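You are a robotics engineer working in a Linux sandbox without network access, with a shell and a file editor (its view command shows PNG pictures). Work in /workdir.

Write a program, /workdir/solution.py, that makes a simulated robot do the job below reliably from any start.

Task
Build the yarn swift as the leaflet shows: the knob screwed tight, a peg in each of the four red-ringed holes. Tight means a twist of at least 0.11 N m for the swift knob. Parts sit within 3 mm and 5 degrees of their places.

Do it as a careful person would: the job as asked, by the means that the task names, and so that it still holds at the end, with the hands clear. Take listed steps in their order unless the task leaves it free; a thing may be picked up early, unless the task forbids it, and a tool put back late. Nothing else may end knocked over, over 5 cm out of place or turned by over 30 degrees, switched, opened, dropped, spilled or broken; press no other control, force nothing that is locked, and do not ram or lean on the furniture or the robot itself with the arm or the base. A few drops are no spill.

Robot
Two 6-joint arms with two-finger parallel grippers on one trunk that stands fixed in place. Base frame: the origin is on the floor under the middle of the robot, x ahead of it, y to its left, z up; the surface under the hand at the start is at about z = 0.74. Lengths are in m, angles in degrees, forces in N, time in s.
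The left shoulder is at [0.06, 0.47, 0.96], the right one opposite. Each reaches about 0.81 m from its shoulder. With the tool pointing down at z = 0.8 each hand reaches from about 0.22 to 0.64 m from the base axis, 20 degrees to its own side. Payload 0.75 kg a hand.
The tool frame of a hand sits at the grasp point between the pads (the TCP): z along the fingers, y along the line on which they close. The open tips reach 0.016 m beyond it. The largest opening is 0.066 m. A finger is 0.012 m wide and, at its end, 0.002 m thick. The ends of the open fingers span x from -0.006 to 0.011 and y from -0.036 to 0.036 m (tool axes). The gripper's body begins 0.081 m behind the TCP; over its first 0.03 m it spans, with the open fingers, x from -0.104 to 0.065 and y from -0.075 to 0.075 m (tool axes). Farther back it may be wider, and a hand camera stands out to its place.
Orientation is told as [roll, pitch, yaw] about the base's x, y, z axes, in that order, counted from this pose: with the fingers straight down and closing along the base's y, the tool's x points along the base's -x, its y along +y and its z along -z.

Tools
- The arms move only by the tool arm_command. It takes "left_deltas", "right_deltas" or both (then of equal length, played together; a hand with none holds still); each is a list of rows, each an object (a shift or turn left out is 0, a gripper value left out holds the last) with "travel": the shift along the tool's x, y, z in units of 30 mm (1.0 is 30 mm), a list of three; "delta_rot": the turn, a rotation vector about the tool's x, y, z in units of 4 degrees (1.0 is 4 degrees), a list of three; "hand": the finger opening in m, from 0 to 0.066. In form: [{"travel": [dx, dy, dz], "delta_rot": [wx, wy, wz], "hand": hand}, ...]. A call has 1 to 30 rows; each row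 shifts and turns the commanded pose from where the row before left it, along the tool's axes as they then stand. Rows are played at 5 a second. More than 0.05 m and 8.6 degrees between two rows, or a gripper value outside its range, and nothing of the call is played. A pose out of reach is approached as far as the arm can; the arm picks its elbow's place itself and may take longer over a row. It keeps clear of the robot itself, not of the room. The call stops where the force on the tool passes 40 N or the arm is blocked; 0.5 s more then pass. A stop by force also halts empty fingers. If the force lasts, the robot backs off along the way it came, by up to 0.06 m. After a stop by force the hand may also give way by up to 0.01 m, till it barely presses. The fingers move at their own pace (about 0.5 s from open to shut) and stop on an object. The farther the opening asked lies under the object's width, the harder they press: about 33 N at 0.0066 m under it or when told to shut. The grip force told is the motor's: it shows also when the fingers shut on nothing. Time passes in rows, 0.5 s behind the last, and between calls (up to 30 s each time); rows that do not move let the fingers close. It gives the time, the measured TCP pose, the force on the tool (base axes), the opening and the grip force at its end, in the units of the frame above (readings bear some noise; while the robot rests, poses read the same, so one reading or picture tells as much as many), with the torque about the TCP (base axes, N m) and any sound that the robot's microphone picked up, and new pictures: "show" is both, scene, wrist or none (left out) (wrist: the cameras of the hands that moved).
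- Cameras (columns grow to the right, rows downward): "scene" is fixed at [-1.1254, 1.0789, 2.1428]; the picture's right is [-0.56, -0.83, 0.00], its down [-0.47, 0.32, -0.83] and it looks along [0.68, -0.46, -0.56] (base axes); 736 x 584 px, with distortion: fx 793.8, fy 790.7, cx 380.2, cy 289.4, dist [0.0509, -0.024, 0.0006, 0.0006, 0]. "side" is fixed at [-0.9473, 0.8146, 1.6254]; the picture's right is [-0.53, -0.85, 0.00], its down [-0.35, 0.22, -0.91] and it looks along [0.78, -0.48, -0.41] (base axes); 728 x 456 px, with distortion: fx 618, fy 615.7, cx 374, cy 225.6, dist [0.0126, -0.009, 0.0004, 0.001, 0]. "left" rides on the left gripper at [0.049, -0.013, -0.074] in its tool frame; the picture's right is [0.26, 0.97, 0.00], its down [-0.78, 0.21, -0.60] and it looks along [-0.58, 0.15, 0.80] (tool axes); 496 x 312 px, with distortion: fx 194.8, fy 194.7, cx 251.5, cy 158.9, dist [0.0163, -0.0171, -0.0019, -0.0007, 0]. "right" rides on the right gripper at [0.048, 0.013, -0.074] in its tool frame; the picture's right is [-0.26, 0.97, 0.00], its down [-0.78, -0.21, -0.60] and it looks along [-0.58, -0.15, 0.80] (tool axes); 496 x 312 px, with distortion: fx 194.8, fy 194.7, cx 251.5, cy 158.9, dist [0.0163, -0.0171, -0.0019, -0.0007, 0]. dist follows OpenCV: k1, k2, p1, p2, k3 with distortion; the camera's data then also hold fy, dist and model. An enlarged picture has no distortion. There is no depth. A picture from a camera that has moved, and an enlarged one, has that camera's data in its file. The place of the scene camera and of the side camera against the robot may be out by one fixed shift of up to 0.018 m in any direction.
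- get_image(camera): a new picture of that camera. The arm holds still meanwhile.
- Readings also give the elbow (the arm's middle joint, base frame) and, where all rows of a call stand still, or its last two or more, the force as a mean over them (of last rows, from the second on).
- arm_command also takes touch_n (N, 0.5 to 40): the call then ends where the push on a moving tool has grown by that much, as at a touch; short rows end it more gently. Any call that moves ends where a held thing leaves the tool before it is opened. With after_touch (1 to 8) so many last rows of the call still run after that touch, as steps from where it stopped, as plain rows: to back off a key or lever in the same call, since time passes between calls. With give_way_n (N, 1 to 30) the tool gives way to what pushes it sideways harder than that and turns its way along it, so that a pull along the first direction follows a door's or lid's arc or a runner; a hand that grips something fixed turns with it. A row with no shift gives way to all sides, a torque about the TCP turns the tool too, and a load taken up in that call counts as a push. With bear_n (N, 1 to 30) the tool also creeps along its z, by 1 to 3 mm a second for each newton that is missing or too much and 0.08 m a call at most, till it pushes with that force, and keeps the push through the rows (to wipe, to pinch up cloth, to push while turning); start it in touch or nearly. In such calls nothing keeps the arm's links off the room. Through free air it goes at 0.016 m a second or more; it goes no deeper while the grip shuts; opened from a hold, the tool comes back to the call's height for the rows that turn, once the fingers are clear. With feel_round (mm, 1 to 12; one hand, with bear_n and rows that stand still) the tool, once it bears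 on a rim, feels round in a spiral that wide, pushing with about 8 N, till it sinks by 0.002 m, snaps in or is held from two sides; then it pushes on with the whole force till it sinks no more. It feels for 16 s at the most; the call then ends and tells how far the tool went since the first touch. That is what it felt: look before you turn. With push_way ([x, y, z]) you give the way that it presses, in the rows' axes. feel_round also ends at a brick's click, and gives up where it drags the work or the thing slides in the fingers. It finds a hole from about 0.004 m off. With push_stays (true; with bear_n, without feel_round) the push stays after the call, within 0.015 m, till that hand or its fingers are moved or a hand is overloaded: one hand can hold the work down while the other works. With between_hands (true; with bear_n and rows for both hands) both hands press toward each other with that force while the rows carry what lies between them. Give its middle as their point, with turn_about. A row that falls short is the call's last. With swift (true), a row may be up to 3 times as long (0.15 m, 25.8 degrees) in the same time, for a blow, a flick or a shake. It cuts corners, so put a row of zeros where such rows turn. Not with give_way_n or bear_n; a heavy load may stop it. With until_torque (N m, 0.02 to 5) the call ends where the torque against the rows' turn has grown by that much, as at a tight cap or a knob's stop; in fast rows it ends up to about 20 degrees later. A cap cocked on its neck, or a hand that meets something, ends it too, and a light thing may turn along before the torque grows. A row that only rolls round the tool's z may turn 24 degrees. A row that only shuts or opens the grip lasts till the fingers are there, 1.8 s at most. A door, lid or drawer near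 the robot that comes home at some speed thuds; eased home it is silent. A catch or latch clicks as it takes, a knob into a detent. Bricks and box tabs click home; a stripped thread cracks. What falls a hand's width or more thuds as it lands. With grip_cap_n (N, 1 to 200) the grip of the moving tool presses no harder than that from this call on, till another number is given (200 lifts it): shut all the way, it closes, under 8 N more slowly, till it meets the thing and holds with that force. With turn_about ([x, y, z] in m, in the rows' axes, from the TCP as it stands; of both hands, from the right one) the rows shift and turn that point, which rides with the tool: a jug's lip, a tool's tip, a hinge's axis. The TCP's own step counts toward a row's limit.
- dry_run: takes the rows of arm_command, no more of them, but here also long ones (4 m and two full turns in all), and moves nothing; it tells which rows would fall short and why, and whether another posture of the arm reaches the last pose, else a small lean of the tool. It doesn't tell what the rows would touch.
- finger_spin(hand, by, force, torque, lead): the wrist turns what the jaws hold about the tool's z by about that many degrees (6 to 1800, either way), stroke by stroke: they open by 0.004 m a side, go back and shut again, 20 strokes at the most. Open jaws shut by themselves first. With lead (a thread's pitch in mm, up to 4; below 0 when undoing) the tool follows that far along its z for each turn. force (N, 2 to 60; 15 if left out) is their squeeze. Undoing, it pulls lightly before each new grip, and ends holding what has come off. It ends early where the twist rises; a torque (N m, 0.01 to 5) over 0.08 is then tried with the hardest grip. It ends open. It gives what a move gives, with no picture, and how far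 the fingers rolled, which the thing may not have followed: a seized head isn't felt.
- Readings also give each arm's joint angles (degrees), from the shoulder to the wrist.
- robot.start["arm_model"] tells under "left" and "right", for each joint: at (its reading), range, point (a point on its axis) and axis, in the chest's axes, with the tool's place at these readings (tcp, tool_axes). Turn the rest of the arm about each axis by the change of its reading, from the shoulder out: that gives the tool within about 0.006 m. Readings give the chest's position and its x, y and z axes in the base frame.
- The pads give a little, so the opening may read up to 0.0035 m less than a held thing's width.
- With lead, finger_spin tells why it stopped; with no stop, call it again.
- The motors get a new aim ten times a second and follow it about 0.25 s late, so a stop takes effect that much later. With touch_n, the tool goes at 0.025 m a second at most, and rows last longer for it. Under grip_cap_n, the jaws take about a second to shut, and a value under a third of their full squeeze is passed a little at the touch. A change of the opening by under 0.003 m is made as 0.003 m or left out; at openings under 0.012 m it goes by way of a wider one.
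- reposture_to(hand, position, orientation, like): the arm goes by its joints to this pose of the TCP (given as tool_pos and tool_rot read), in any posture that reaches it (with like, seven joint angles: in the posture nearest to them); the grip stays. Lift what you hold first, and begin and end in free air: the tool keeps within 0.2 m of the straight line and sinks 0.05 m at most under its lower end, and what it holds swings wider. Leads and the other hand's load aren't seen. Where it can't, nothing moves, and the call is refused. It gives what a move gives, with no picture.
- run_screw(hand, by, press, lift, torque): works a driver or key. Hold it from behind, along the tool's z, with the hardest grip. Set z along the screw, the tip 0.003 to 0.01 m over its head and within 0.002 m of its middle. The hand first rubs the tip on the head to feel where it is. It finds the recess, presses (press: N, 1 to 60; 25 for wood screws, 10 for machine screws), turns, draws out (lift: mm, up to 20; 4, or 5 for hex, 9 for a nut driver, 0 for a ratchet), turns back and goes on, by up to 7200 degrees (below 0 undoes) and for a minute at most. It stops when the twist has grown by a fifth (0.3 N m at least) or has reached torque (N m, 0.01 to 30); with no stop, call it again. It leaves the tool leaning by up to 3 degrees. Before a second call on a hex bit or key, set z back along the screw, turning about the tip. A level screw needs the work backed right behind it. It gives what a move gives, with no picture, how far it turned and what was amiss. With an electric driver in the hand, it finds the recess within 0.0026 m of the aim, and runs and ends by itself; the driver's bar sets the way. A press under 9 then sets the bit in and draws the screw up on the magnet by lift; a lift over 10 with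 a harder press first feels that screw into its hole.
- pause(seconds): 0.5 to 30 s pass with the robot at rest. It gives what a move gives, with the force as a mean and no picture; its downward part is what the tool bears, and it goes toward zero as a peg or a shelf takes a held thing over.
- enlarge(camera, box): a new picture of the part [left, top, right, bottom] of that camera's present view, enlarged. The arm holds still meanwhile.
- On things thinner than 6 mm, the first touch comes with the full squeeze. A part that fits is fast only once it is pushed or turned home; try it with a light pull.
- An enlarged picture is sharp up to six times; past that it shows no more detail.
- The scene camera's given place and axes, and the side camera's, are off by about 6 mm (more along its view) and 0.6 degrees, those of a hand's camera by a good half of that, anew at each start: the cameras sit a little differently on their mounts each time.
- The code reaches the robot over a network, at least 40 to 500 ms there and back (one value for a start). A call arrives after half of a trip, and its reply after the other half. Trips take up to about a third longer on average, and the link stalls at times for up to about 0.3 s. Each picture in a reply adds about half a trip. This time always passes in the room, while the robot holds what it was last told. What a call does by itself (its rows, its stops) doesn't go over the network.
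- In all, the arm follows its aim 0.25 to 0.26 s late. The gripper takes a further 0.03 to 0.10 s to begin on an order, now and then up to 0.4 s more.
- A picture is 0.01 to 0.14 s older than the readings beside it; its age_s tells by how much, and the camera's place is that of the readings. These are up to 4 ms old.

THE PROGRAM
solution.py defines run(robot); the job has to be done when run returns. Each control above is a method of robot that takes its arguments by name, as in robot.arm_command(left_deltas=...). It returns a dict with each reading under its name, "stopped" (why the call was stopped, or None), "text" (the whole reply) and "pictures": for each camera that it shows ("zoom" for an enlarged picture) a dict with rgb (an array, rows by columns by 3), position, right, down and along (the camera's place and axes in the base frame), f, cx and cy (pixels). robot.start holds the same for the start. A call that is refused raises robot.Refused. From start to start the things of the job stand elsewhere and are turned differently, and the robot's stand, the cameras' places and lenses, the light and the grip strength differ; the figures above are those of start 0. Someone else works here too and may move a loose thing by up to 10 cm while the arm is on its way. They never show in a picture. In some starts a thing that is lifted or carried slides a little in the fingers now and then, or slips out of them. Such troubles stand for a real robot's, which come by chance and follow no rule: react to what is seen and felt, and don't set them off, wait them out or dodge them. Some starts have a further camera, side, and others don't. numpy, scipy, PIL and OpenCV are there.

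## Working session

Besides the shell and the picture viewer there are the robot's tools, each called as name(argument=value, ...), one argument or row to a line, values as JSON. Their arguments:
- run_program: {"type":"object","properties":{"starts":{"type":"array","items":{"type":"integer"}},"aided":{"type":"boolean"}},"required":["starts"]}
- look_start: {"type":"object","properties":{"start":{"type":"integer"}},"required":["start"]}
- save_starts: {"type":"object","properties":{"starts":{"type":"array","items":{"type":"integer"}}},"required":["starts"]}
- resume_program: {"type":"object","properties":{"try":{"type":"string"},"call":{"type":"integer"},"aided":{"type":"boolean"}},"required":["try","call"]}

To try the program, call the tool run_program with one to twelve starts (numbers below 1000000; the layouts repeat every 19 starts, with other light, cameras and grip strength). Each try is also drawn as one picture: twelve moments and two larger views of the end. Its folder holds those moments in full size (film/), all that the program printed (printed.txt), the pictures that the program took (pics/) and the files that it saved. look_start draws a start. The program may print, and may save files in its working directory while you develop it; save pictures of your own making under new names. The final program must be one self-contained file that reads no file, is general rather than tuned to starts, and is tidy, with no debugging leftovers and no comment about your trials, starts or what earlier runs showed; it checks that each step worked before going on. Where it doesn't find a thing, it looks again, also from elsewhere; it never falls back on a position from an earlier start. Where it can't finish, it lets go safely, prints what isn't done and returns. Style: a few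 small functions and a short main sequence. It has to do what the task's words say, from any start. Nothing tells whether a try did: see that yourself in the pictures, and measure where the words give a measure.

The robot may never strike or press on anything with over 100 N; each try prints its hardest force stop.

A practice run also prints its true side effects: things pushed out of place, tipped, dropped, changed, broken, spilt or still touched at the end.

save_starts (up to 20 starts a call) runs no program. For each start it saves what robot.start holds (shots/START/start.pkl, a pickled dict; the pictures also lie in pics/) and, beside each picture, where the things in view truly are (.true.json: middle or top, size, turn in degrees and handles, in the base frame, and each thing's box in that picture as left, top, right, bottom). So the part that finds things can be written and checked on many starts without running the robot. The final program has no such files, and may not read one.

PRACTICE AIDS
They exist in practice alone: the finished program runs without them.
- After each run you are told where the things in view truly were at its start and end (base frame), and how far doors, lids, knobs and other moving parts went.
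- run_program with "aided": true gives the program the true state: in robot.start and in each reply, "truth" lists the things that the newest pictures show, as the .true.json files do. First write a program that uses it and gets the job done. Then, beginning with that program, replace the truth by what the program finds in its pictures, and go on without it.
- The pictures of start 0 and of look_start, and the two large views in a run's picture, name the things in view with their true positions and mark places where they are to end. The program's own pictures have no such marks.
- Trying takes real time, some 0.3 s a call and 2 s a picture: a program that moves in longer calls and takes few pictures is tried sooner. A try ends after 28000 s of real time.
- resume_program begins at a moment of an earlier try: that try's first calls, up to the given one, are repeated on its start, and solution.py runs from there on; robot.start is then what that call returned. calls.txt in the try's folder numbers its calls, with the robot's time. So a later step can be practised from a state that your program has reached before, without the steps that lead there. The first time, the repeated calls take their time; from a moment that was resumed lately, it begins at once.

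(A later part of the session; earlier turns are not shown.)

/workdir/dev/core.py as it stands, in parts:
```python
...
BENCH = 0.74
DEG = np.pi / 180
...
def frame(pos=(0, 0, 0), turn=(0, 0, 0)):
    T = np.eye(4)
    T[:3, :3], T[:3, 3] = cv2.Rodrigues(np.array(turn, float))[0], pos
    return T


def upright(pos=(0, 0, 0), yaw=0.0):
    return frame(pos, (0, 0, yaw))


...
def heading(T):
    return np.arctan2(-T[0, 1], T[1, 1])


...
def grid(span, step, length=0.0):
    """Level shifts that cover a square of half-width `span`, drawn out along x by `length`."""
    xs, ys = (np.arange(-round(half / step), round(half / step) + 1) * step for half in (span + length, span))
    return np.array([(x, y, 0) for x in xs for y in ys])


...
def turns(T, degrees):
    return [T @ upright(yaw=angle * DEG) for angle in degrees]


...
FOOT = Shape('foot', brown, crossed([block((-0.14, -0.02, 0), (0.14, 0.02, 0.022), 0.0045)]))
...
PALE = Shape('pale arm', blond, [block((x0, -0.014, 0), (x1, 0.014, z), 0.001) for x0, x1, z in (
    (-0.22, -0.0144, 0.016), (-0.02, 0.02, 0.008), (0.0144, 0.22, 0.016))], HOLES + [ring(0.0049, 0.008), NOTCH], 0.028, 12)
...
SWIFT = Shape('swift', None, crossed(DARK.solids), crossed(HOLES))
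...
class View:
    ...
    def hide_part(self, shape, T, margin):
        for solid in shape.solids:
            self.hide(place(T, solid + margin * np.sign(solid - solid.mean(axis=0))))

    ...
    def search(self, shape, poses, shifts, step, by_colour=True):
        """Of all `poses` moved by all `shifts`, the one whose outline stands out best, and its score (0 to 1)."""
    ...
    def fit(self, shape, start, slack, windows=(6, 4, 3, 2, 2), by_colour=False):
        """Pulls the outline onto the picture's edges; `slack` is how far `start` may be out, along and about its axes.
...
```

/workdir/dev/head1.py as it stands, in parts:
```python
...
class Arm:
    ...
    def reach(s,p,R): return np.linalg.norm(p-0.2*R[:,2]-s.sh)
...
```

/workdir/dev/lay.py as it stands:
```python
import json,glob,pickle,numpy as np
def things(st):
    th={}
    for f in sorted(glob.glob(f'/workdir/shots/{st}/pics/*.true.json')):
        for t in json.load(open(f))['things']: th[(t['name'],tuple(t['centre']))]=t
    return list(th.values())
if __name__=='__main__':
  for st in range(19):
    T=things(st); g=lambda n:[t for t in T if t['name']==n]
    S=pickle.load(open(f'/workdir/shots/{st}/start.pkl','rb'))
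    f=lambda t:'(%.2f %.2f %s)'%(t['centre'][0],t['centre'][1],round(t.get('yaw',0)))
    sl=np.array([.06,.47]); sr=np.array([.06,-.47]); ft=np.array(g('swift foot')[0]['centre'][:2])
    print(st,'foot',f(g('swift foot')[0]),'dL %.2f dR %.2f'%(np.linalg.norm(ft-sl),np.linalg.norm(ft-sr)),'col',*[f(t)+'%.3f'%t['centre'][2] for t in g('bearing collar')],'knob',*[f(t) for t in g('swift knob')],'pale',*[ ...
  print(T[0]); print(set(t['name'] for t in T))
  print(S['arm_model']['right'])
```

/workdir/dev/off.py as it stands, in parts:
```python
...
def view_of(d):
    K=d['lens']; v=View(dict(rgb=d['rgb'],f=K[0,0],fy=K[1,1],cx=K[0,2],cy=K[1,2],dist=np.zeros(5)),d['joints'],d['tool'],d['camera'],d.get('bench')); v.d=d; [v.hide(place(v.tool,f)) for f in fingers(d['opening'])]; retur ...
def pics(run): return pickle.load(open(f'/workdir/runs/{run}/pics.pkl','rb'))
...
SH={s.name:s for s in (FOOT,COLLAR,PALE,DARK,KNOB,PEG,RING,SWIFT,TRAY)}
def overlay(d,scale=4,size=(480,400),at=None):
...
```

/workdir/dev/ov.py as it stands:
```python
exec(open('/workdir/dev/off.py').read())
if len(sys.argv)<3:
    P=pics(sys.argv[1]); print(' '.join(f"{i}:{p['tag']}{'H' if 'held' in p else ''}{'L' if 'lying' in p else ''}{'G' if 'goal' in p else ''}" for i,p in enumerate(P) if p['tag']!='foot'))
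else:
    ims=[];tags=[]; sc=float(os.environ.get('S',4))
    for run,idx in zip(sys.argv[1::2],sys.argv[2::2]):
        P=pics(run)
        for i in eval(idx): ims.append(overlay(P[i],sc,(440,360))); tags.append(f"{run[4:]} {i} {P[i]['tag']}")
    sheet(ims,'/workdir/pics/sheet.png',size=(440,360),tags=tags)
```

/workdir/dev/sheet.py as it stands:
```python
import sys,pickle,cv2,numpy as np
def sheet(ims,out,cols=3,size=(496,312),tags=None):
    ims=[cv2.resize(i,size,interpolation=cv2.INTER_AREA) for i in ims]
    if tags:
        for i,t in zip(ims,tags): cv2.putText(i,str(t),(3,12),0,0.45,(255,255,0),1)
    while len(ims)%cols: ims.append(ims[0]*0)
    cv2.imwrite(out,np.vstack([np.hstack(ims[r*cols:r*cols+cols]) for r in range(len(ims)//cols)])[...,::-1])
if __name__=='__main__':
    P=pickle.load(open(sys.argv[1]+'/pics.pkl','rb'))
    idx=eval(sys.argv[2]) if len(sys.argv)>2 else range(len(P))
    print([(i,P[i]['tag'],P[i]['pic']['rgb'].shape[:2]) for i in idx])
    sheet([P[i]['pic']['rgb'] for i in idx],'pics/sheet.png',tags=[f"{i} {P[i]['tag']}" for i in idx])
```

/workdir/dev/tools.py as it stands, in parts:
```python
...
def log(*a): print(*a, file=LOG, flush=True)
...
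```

```bash
cd /workdir && awk '/== dark arm/,0' runs/017_start2/log.txt | grep -B3 -A3 -m1 "^held dark" | cut -c1-160; awk '/== dark arm/,0' runs/017_start2/log.txt | grep -vE "^   " | cut -c1-130 | head -24; ls runs/017_start2/film | head -30; grep -B3 -A1 -m1 "^held collar" runs/017_start18/log.txt | cut -c1-160; grep -h "^held" runs/01[67]_*/log.txt | python3 -c "
import sys,re
import numpy as np
for l in sys.stdin:
    m=re.findall(r'\[([^\]]*)\]',l); d=np.array(m[0].split(),float); a=np.array(m[1].split(),float)
    if np.abs(d).max()>3 and 'arm' not in l: print(l.strip())
"
```

```text
   l 0 474.6 at [566.9 339.5 766. ] yaw -5.8 tilt [-16.4   1.6] lag [-5.1  2.4 -6.1] [ 0.2 -0.3 -0.6 -0.4 -0.1  0.6] F [-5.2, 2.4, 2.2] open 0.0273  
   l 1 476.0 at [567.1 339.6 766.3] yaw -5.9 tilt [-16.5   1.5] lag [-10.3   3.  -21.3] [-0.  -1.9 -0.9  0.2  0.3 -0.1] F [0.0, 0.5, -4.6] open 0.0273  
   l 6 478.5 at [566.7 340.3 796.6] yaw -6.1 tilt [-16.    1.6] lag [-10.7   3.7 -26. ] [ 0.1 -2.2 -1.1 -0.1  0.5  0.5] F [0.4, -0.2, -6.4] open 0.0273  
held dark arm 0.56 0.91 [-0.02 -0.19  0.32] [-0.03  0.08  0.01] [-17.3   0.2  27.2]
TROUBLE the left arm stopped in row 10 (left hand): the held thing left the tool; the commanded pose is now the measured one 482.5
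   l 0 484.0 at [427.5 341.7 879. ] yaw -1.1 tilt [-14.3  -0. ] lag [-0.  -0.  -0.1] [ 0. -0. -0.  0.  0. -0.] F [1.0, -0.2, 0.5] open 0.015  
   l 1 485.5 at [431.  340.3 888.5] yaw -1.1 tilt [-15.4   0.4] lag [-3.1  1.1 -7.7] [-0.  -0.9 -0.3 -0.  -0.1  0. ] F [1.1, -0.6, -3.3] open 0.015  
== dark arm 423.1 308.2 539
lying pale arm 0.46 0.72 [417.6 -31.4 782.1] yaw 0.5 tilt [ 0. -0.]
find dark arm 0.6 [591.8 336.4 744. ] yaw -5.5 tilt [0. 0.]
lying dark arm 0.58 0.89 [590.8 337.7 744.7] yaw -5.8 tilt [ 0. -0.]
lying dark arm 0.58 0.9 [591.3 337.4 744.6] yaw -5.9 tilt [ 0.1 -0. ]
held dark arm 0.56 0.91 [-0.02 -0.19  0.32] [-0.03  0.08  0.01] [-17.3   0.2  27.2]
TROUBLE the left arm stopped in row 10 (left hand): the held thing left the tool; the commanded pose is now the measured one 482.5
lying pale arm 0.47 0.81 [417.4 -31.2 782.1] yaw 0.4 tilt [ 0. -0.]
find dark arm 0.54 [498.  410.1 744. ] yaw -4.5 tilt [0. 0.]
lying dark arm 0.47 0.64 [495.1 408.4 739.7] yaw -4.4 tilt [ 0. -0.]
lying dark arm 0.5 0.76 [498.1 407.9 738.3] yaw -4.4 tilt [ 0.1 -0. ]
TROUBLE something is in the way of the fingers 547.5
lying pale arm 0.46 0.8 [417.6 -31.2 782.1] yaw 0.5 tilt [ 0. -0.]
find dark arm 0.54 [498.  410.1 744. ] yaw -4.5 tilt [0. 0.]
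lying dark arm 0.47 0.65 [495.1 408.3 740. ] yaw -4.4 tilt [ 0.1 -0. ]
lying dark arm 0.51 0.74 [499.4 408.  738. ] yaw -4.4 tilt [ 0.2 -0. ]
TROUBLE something is in the way of the fingers 623.4
lying pale arm 0.46 0.78 [417.6 -31.3 782.1] yaw 0.4 tilt [ 0. -0.]
find dark arm 0.54 [498.  410.1 744. ] yaw -4.5 tilt [0. 0.]
lying dark arm 0.47 0.66 [504.  407.9 739.8] yaw -4.4 tilt [ 0. -0.]
lying dark arm 0.49 0.78 [496.9 408.  738.3] yaw -4.4 tilt [ 0. -0.]
TROUBLE something is in the way of the fingers 681.8
END 809
00_0s.png
01_37s.png
02_59s.png
03_99s.png
04_125s.png
05_167s.png
06_213s.png
07_265s.png
08_335s.png
09_467s.png
10_585s.png
11_692s.png
   r 0 269.8 at [ 448.4 -198.8  763. ] yaw 95.1 tilt [-0.2 -0.2] lag [-2.7 -1.5 -4.5] [-0.1 -0.4 -0.4  0.1  0.2 -0. ] F [-2.9, -0.9, 3.2] open 0.0335  
   r 1 271.1 at [ 449.9 -197.6  764.4] yaw 95.2 tilt [-0.4 -0.3] lag [ -7.5  -5.1 -18.1] [-0.  -1.9 -0.5  0.   0.1  0.1] F [-0.8, 0.0, -3.1] open 0.0335  
   r 6 273.5 at [ 449.1 -197.6  796.5] yaw 95.2 tilt [-0.2 -0.2] lag [ -8.4  -5.2 -21. ] [-0.1 -2.  -0.9  0.   0.4  0. ] F [0.9, 0.9, -5.4] open 0.0334  
held collar 0.33 0.69 [  0.4    0.91 -13.77] [-0.01  0.    0.  ] [-0.3 -0.2 35.4]
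   r 22 279.6 at [405.7 -33.4 869.8] yaw 50.9 tilt [0.1 0.5] lag [ 0.3 -2.2 -5.6] [ 0.2 -0.4 -0.2  0.   0.  -0. ] F [0.7, -0.9, 1.7] open 0.0334  
held knob 0.52 0.45 [ 5.92 -1.01 -6.07] [ 0.04 -0.   -0.  ] [-7.5 -0.6 27.1]
held knob 0.57 0.64 [-5.82  1.2   5.92] [-0.01  0.    0.  ] [-1.7  0.6 21.2]
held peg 0.58 0.46 [-3.25  0.43  1.01] [ 0.37  2.8  -0.01] [20.5  1.1 55.7]
held peg 0.58 0.49 [ 3.42 -0.64 -0.26] [-0.39 -1.55  0.  ] [16.6  0.  62. ]
held peg 0.6 0.58 [-8.19  1.04  1.15] [0.03 3.43 0.  ] [23.9  1.  58.2]
held peg 0.63 0.72 [-5.82  0.46  1.39] [ 0.05  2.84 -0.02] [21.9  1.4 55.6]
held collar 0.33 0.69 [  0.4    0.91 -13.77] [-0.01  0.    0.  ] [-0.3 -0.2 35.4]
held peg 0.37 0.27 [ 7.58 -0.05 -4.81] [-0.08  0.   -0.  ] [ 8.9  1.4 63.2]
held collar 0.43 0.26 [ 3.37  0.94 -5.28] [ 0.05 -0.   -0.  ] [-3.4 -2.3 27.9]
held collar 0.37 0.77 [ 0.61 -3.33 -1.76] [-0.06  0.    0.01] [ 1.1 -0.1 24.6]
```

```bash
cd /workdir && python3 dev/ov.py 017_start2 | tr ' ' '\n' | grep -A1 dark | tr '\n' ' '; python3 - <<'E'
exec(open('/workdir/dev/off.py').read())
P=pics('017_start2')
idx=[i for i,p in enumerate(P) if p['tag']=='dark arm']
print(idx)
ims=[overlay(P[i],1.3,(640,400),at=(248,156)) for i in (idx[6],idx[7],idx[8])]
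ims.append(cv2.resize(cv2.cvtColor(cv2.imread('/workdir/runs/017_start2/film/11_692s.png'),cv2.COLOR_BGR2RGB),(640,400)))
cv2.imwrite('/workdir/pics/sheet.png',np.vstack([np.hstack(ims[:2]),np.hstack(ims[2:])])[...,::-1])
E
```

```text
36:dark armL 37:dark armL 38:dark armL 39:dark armL 40:dark armH 41:dark armL 42:dark armL 43:dark armL 44:dark armL 45:dark armL 46:dark armL 47:dark armL 48:dark armL 49:dark armL 50:dark armL 51:dark armL 52:dark armL [36, 37, 38, 39, 40, 41, 42, 43, 44, 45, 46, 47, 48, 49, 50, 51, 52]
```

View /workdir/pics/sheet.png

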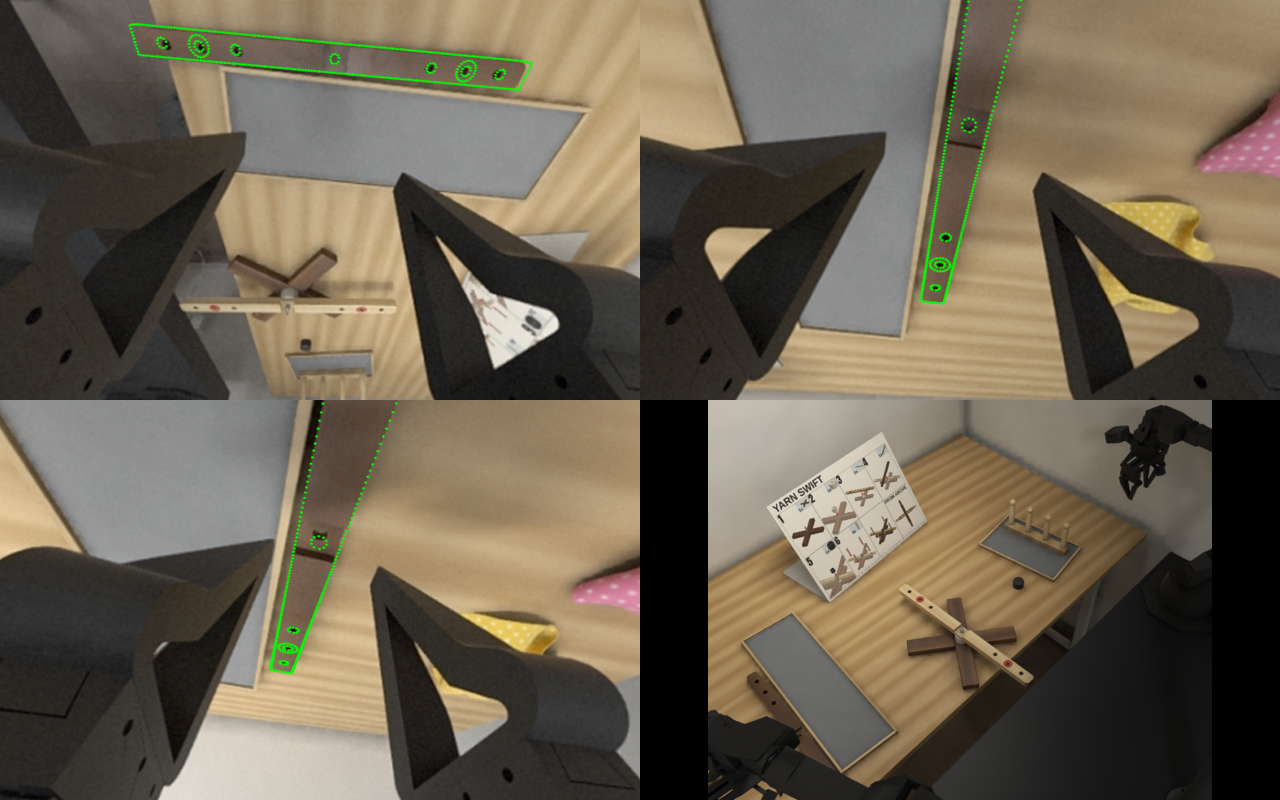

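```bash
cd /workdir
cat > dev/t8.py <<'E'
exec(open('/workdir/dev/off.py').read())
runs=['016_start0','016_start14']+[f'017_start{k}' for k in (1,3,5,9,14,16,18)]
W=(12,8,6,4,3,2,2)
for r in runs:
    P=pics(r); seen=set()
    for i,p in enumerate(P):
        if 'goal' in p and 'held' in p and not p['tag'].startswith('peg') and p['tag'] not in seen:
            seen.add(p['tag'])
            def last(n): 
                c=[q['lying'][1] for q in P[:i] if 'lying' in q and q['lying'][0]==n and q['side']==p['side'] and 'goal' not in q]
                return c[-1] if c else None
            foot=last('foot')
            if foot is None: foot=p['lying'][2] if 'lying' in p and p['lying'][0]=='foot' else None
            if foot is None: continue
            foot=upright((*foot[:2,3],BENCH),heading(foot))
            v=view_of(p); v.hide_part(SH[p['held'][0]],p['held'][1],0.0005); out=[]
            if p['tag']=='dark arm':
                pale=[q['lying'][1] for q in P[:i] if 'lying' in q and q['lying'][0]=='pale arm' and q['tag']=='dark arm'][0]
                foot[:2,3]=pale[:2,3]; v.hide_part(PALE,pale,0.003)
            if p['tag']=='knob':
                sw=last('swift'); sw=upright(sw[:3,3],heading(sw))
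                for d in ((0,0,0),(0.004,-0.004,0),(0.02,0.015,0)):
                    T,s=v.fit(SWIFT,frame(d)@sw,(2e-4,2e-4,1e-4,1e-3,1e-3,0.02),W); out.append(f'S {((T-sw)[:2,3]*1000).round(1)} {s:.2f}')
                v.hide_part(SWIFT,sw,0.003)
            for d in ((0,0,0),(0.004,-0.004,0),(0.02,0.015,0)):
                T,s=v.fit(FOOT,frame(d)@foot,(2e-4,2e-4,1e-4,1e-3,1e-3,0.01),W,by_colour=True); out.append(f'{((T-foot)[:2,3]*1000).round(1)} {s:.2f}')
            print(r[2:],i,p['tag'],' | '.join(out))
E
python3 dev/t8.py
```

```text
6_start0 24 collar [ 0.4 -0.1] 0.74 | [ 4.6 -3.1] 0.54 | [19.9 15. ] 0.02
6_start0 31 pale arm [ 0.6 -0.1] 0.65 | [ 4.4 -3.3] 0.15 | [19.8 15.2] 0.03
6_start0 39 dark arm [-0.   0.1] 0.56 | [ 3.9 -3.9] 0.04 | [20. 15.] 0.01
6_start14 24 collar [-0.3 -0. ] 0.61 | [ 4.3 -3.6] 0.31 | [20. 15.] 0.00
6_start14 31 pale arm [-0.1 -0.1] 0.45 | [ 3.8 -3.9] 0.03 | [19.8 15.2] 0.01
6_start14 39 dark arm [-0.   0.5] 0.44 | [ 4.1 -3.8] 0.19 | [20. 15.] 0.02
7_start1 26 collar [0.4 0.2] 0.84 | [ 4.6 -3. ] 0.61 | [20. 15.] 0.01
7_start1 33 pale arm [ 0.4 -0. ] 0.58 | [ 4.4 -3.5] 0.12 | [19.9 15.1] 0.01Traceback (most recent call last):
  File "/workdir/dev/t8.py", line 21, in <module>
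    sw=last('swift'); sw=upright(sw[:3,3],heading(sw))
                                 ~~^^^^^^
TypeError: 'NoneType' object is not subscriptable
```

```bash
cd /workdir && cat > dev/t8.py <<'E'
exec(open('/workdir/dev/off.py').read())
import re
runs=[f'017_start{k}' for k in (1,3,5,9,14,16,18)]
for r in runs:
    P=pics(r); seen=set(); L=open(f'/workdir/runs/{r}/log.txt').read()
    for i,p in enumerate(P):
        if 'goal' in p and 'held' in p and not p['tag'].startswith('peg') and p['tag'] not in seen:
            seen.add(p['tag'])
            c=[q['lying'][1] for q in P[:i] if 'lying' in q and q['lying'][0]=='foot' and q['side']==p['side'] and 'goal' not in q]
            foot=c[-1] if c else p['lying'][2]
            foot=upright((*foot[:2,3],BENCH),heading(foot))
            v=view_of(p); v.hide_part(SH[p['held'][0]],p['held'][1],0.0005); out=[]
            if p['tag']=='dark arm':
                pale=[q['lying'][1] for q in P[:i] if 'lying' in q and q['lying'][0]=='pale arm' and q['tag']=='dark arm'][0]
                foot[:2,3]=pale[:2,3]; v.hide_part(PALE,pale,0.003)
            if p['tag']=='knob':
                txt=L[L.index('== knob'):]; txt=txt[:txt.index('held knob')]
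                m=re.findall(r'lying swift .*\[(.*?)\] yaw (\S+)',txt)[-1]; sw=upright((*foot[:2,3],BENCH+0.042),float(m[1])*DEG)
                for d in ((0,0,0),(0.004,-0.004,0)):
                    S=v.search(SWIFT,turns(frame(d)@sw,(-2,-1,0,1,2)),grid(0.01,0.002),0.002,False)[1]
                    T,s=v.fit(SWIFT,S,(0.005,0.005,1e-4,1e-3,1e-3,0.02)); out.append(f'S {((T-sw)[:2,3]*1000).round(1)} {s:.2f}')
                v.hide_part(SWIFT,sw,0.003)
            for sl in (0.0004,0.001,0.01):
                T,s=v.fit(FOOT,foot,(sl,sl,1e-4,1e-3,1e-3,0.01),by_colour=True); out.append(f'{((T-foot)[:2,3]*1000).round(1)} {s:.2f}')
            for d in ((0.004,-0.004,0),(-0.003,-0.005,0)):
                S=v.search(FOOT,turns(frame(d)@foot,(-3,0,3)),grid(0.012,0.004),0.005)[1]
                T,s=v.fit(FOOT,S,(0.01,0.01,1e-4,1e-3,1e-3,0.05),by_colour=True); out.append(f'w {((T-foot)[:2,3]*1000).round(1)} {s:.2f}')
            print(r[9:],p['tag'],' | '.join(out))
E
python3 dev/t8.py
```

```text
1 collar [0.5 0.1] 0.85 | [0.5 0.1] 0.85 | [0.5 0.1] 0.85 | w [0.5 0.1] 0.85 | w [0.5 0.1] 0.85
1 pale arm [ 0.4 -0. ] 0.59 | [ 0.5 -0. ] 0.59 | [ 0.5 -0. ] 0.59 | w [ 0.5 -0. ] 0.59 | w [ 0.5 -0. ] 0.59
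1 knob S [-0.8 -0.1] 0.77 | S [-0.8 -0.1] 0.77 | [-0.8  0.1] 0.66 | [-0.8  0.2] 0.66 | [-0.8  0.2] 0.65 | w [-0.8  0.2] 0.65 | w [-0.8  0.2] 0.65
3 collar [ 0.1 -0.6] 0.64 | [ 0.1 -0.7] 0.64 | [ 0.1 -0.7] 0.64 | w [ 0.1 -0.7] 0.64 | w [ 0.1 -0.7] 0.64
3 pale arm [-0.  -0.3] 0.48 | [-0.1 -0.4] 0.50 | [-0.1 -0.4] 0.50 | w [-0.1 -0.4] 0.48 | w [-0.1 -0.4] 0.50
3 dark arm [-0.1  0.3] 0.54 | [-0.1  0.4] 0.52 | [-0.1  0.4] 0.52 | w [-0.1  0.4] 0.52 | w [-0.1  0.4] 0.52
3 knob S [2.8 2.3] 0.37 | S [2.8 2.3] 0.37 | [ 0. -0.] 0.69 | [-1.8  1.1] 0.74 | [-3.8  2.4] 0.76 | w [ 9.7 -6.2] 0.63 | w [-3.9  2.5] 0.75
5 collar [-0.4  0.3] 0.61 | [-0.4  0.3] 0.61 | [-0.4  0.3] 0.61 | w [-0.4  0.3] 0.61 | w [-0.4  0.3] 0.61
5 pale arm [0.3 0. ] 0.58 | [0.3 0. ] 0.58 | [0.3 0. ] 0.58 | w [0.3 0. ] 0.58 | w [0.3 0. ] 0.58
5 dark arm [0.  0.3] 0.53 | [0.1 0.3] 0.52 | [0.1 0.4] 0.52 | w [0.2 0.4] 0.51 | w [1.8 0.2] 0.36
5 knob S [-1.3 -0.5] 0.83 | S [-1.3 -0.5] 0.83 | [-0.8  0.1] 0.48 | [-0.8  0.2] 0.46 | [-0.8  0.3] 0.45 | w [-0.6  0.8] 0.38 | w [-0.8  0.6] 0.42
9 collar [0.  0.2] 0.67 | [0.  0.2] 0.67 | [0.  0.2] 0.68 | w [0.  0.2] 0.67 | w [0.  0.2] 0.68
9 pale arm [-0.5 -0.2] 0.64 | [-0.6 -0.2] 0.63 | [-0.6 -0.2] 0.63 | w [-0.6 -0.2] 0.63 | w [-0.6 -0.2] 0.63
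9 dark arm [-0.1  0.6] 0.49 | [-0.2  0.7] 0.48 | [-0.3  0.7] 0.48 | w [-0.3  0.7] 0.48 | w [-0.3  0.7] 0.48
14 collar [-0.2  0.3] 0.60 | [-0.3  0.3] 0.60 | [-0.3  0.3] 0.60 | w [-0.3  0.3] 0.60 | w [-0.3  0.3] 0.60
14 pale arm [-0.4 -0.2] 0.45 | [-0.5 -0.3] 0.44 | [-0.5 -0.3] 0.44 | w [-0.5 -0.3] 0.44 | w [-0.5 -0.2] 0.44
14 dark arm [-0.2  0.6] 0.44 | [-0.3  0.6] 0.45 | [-0.5  0.6] 0.44 | w [-0.4  0.6] 0.44 | w [-0.4  0.6] 0.44
14 knob S [-2.   0.1] 0.79 | S [-2.   0.1] 0.79 | [-0.9  0.2] 0.64 | [-1.   0.3] 0.66 | [-1.   0.3] 0.66 | w [-1.   0.3] 0.66 | w [-1.   0.3] 0.65
16 collar [ 0.1 -0.3] 0.69 | [ 0.1 -0.3] 0.69 | [ 0.1 -0.3] 0.69 | w [ 0.1 -0.3] 0.69 | w [ 0.1 -0.3] 0.69
16 pale arm [-0.3 -0.1] 0.53 | [-0.3 -0.1] 0.53 | [-0.3 -0.1] 0.53 | w [-0.3 -0.1] 0.53 | w [-0.3 -0.1] 0.53
18 collar [0.1 0.2] 0.79 | [0.1 0.2] 0.80 | [0.1 0.2] 0.80 | w [0.1 0.2] 0.80 | w [0.1 0.2] 0.80
18 pale arm [-0.7 -0.2] 0.59 | [-0.7 -0.3] 0.59 | [-0.8 -0.3] 0.59 | w [-0.8 -0.3] 0.59 | w [-0.8 -0.3] 0.59
```

```bash
cd /workdir && awk '/== peg 4/,0' runs/017_start14/log.txt | grep -vE "^   " | cut -c1-130 | sed -n 7,22p; grep -h -A4 "^SEAT peg" runs/01[67]_*/log.txt | grep "^lying peg" | cut -c1-70;  python3 - <<'E'
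exec(open('/workdir/dev/off.py').read())
P=pics('017_start14')
idx=[i for i,p in enumerate(P) if p['tag']=='peg 4']
k=[i for i in idx if 'goal' in P[i]][0]; print(idx,k)
ims=[overlay(P[i],1.3,(640,400),at=(248,156)) for i in (k-3,k,k+1,k+2)]
cv2.imwrite('/workdir/pics/sheet.png',np.vstack([np.hstack(ims[:2]),np.hstack(ims[2:])])[...,::-1])
E
```

```text
by -2.2
tray 0.76 0.93 [ 565.8 -345.3  740.1] yaw 5.7 tilt [-0. -0.]
grip [ 658.9 -371.2  810.1] yaw 49.4 tilt [ -9.7 -11.3] 6.1
lying peg 0.8 0.81 [ 657.9 -370.5  750.9] yaw 49.3 tilt [-0.1  0.1]
held peg 0.43 0.71 [-0.54 -0.54 -0.82] [0.57 0.   0.  ] [17.5  1.1 56.4]
held peg 0.49 0.73 [ 0.26 -0.37 -0.16] [-0.2   0.   -0.01] [17.3  0.8 56.6]
ring 0.96 [285.5 -90.2 797.9] yaw 27.8 tilt [0. 0.]
held peg 0.53 0.48 [ 0.54 -0.39  0.1 ] [-0.5  0.   0. ] [16.7  0.4 56.7]
ring 0.36 [282.1 -88.5 793.7] yaw 28.0 tilt [-0.2  0.5]
SEAT peg 0 left -0.3 off [-3.12  0.53] F 3.2 [286.  -89.9 797.8] yaw 27.8 tilt [0. 0.]
lying peg 0.88 0.36 [276.9 -85.7 784.3] yaw 27.8 tilt [ 0.  -0.1]
TROUBLE the peg is not where it was 1450.7
lying swift 0.6 0.62 [421.5 -24.5 782. ] yaw 116.1 tilt [-0.1  0.1]
foot at 0.24 0.6 [421.8 -23.7 740.1] yaw 25.7 tilt [ 0. -0.]
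by -0.5
tray 0.78 0.95 [ 574.9 -344.8  740.1] yaw 6.4 tilt [-0. -0.]
lying peg 0.88 0.64 [278.  -95.7 783.7] yaw 25.8 tilt [-0.   0.1]
lying peg 0.85 0.64 [ 285.3 -108.7  783.3] yaw 29.4 tilt [-0.   0.2]
lying peg 0.91 0.58 [ 277.9 -109.1  783.7] yaw 29.6 tilt [-0.1  0.1]
lying peg 0.91 0.61 [ 273.1 -115.4  783.6] yaw 30.2 tilt [-0.1  0.2]
lying peg 0.98 0.82 [ 285.3 -105.9  782.3] yaw 29.1 tilt [ 0.  -0.1]
lying peg 0.91 0.82 [277.9 -93.3 784.9] yaw 25.3 tilt [ 0.1 -0.1]
lying peg 0.94 0.79 [276.6 -89.2 784.2] yaw 26.1 tilt [ 0.1 -0.1]
lying peg 0.91 0.9 [277.  -91.9 785.2] yaw 25.4 tilt [ 0.  -0.1]
lying peg 0.89 0.84 [282.2 -89.5 783. ] yaw 26.0 tilt [ 0.  -0.1]
lying peg 0.89 0.77 [284.  -86.5 783.9] yaw 27.7 tilt [ 0. -0.]
lying peg 0.91 0.87 [286.1 -93.7 785.1] yaw 26.9 tilt [ 0.  -0.1]
lying peg 0.88 0.36 [276.9 -85.7 784.3] yaw 27.8 tilt [ 0.  -0.1]
[74, 75, 76, 77, 78, 79, 80, 81, 82, 83, 84, 85, 86, 87, 88, 89, 90] 79
```

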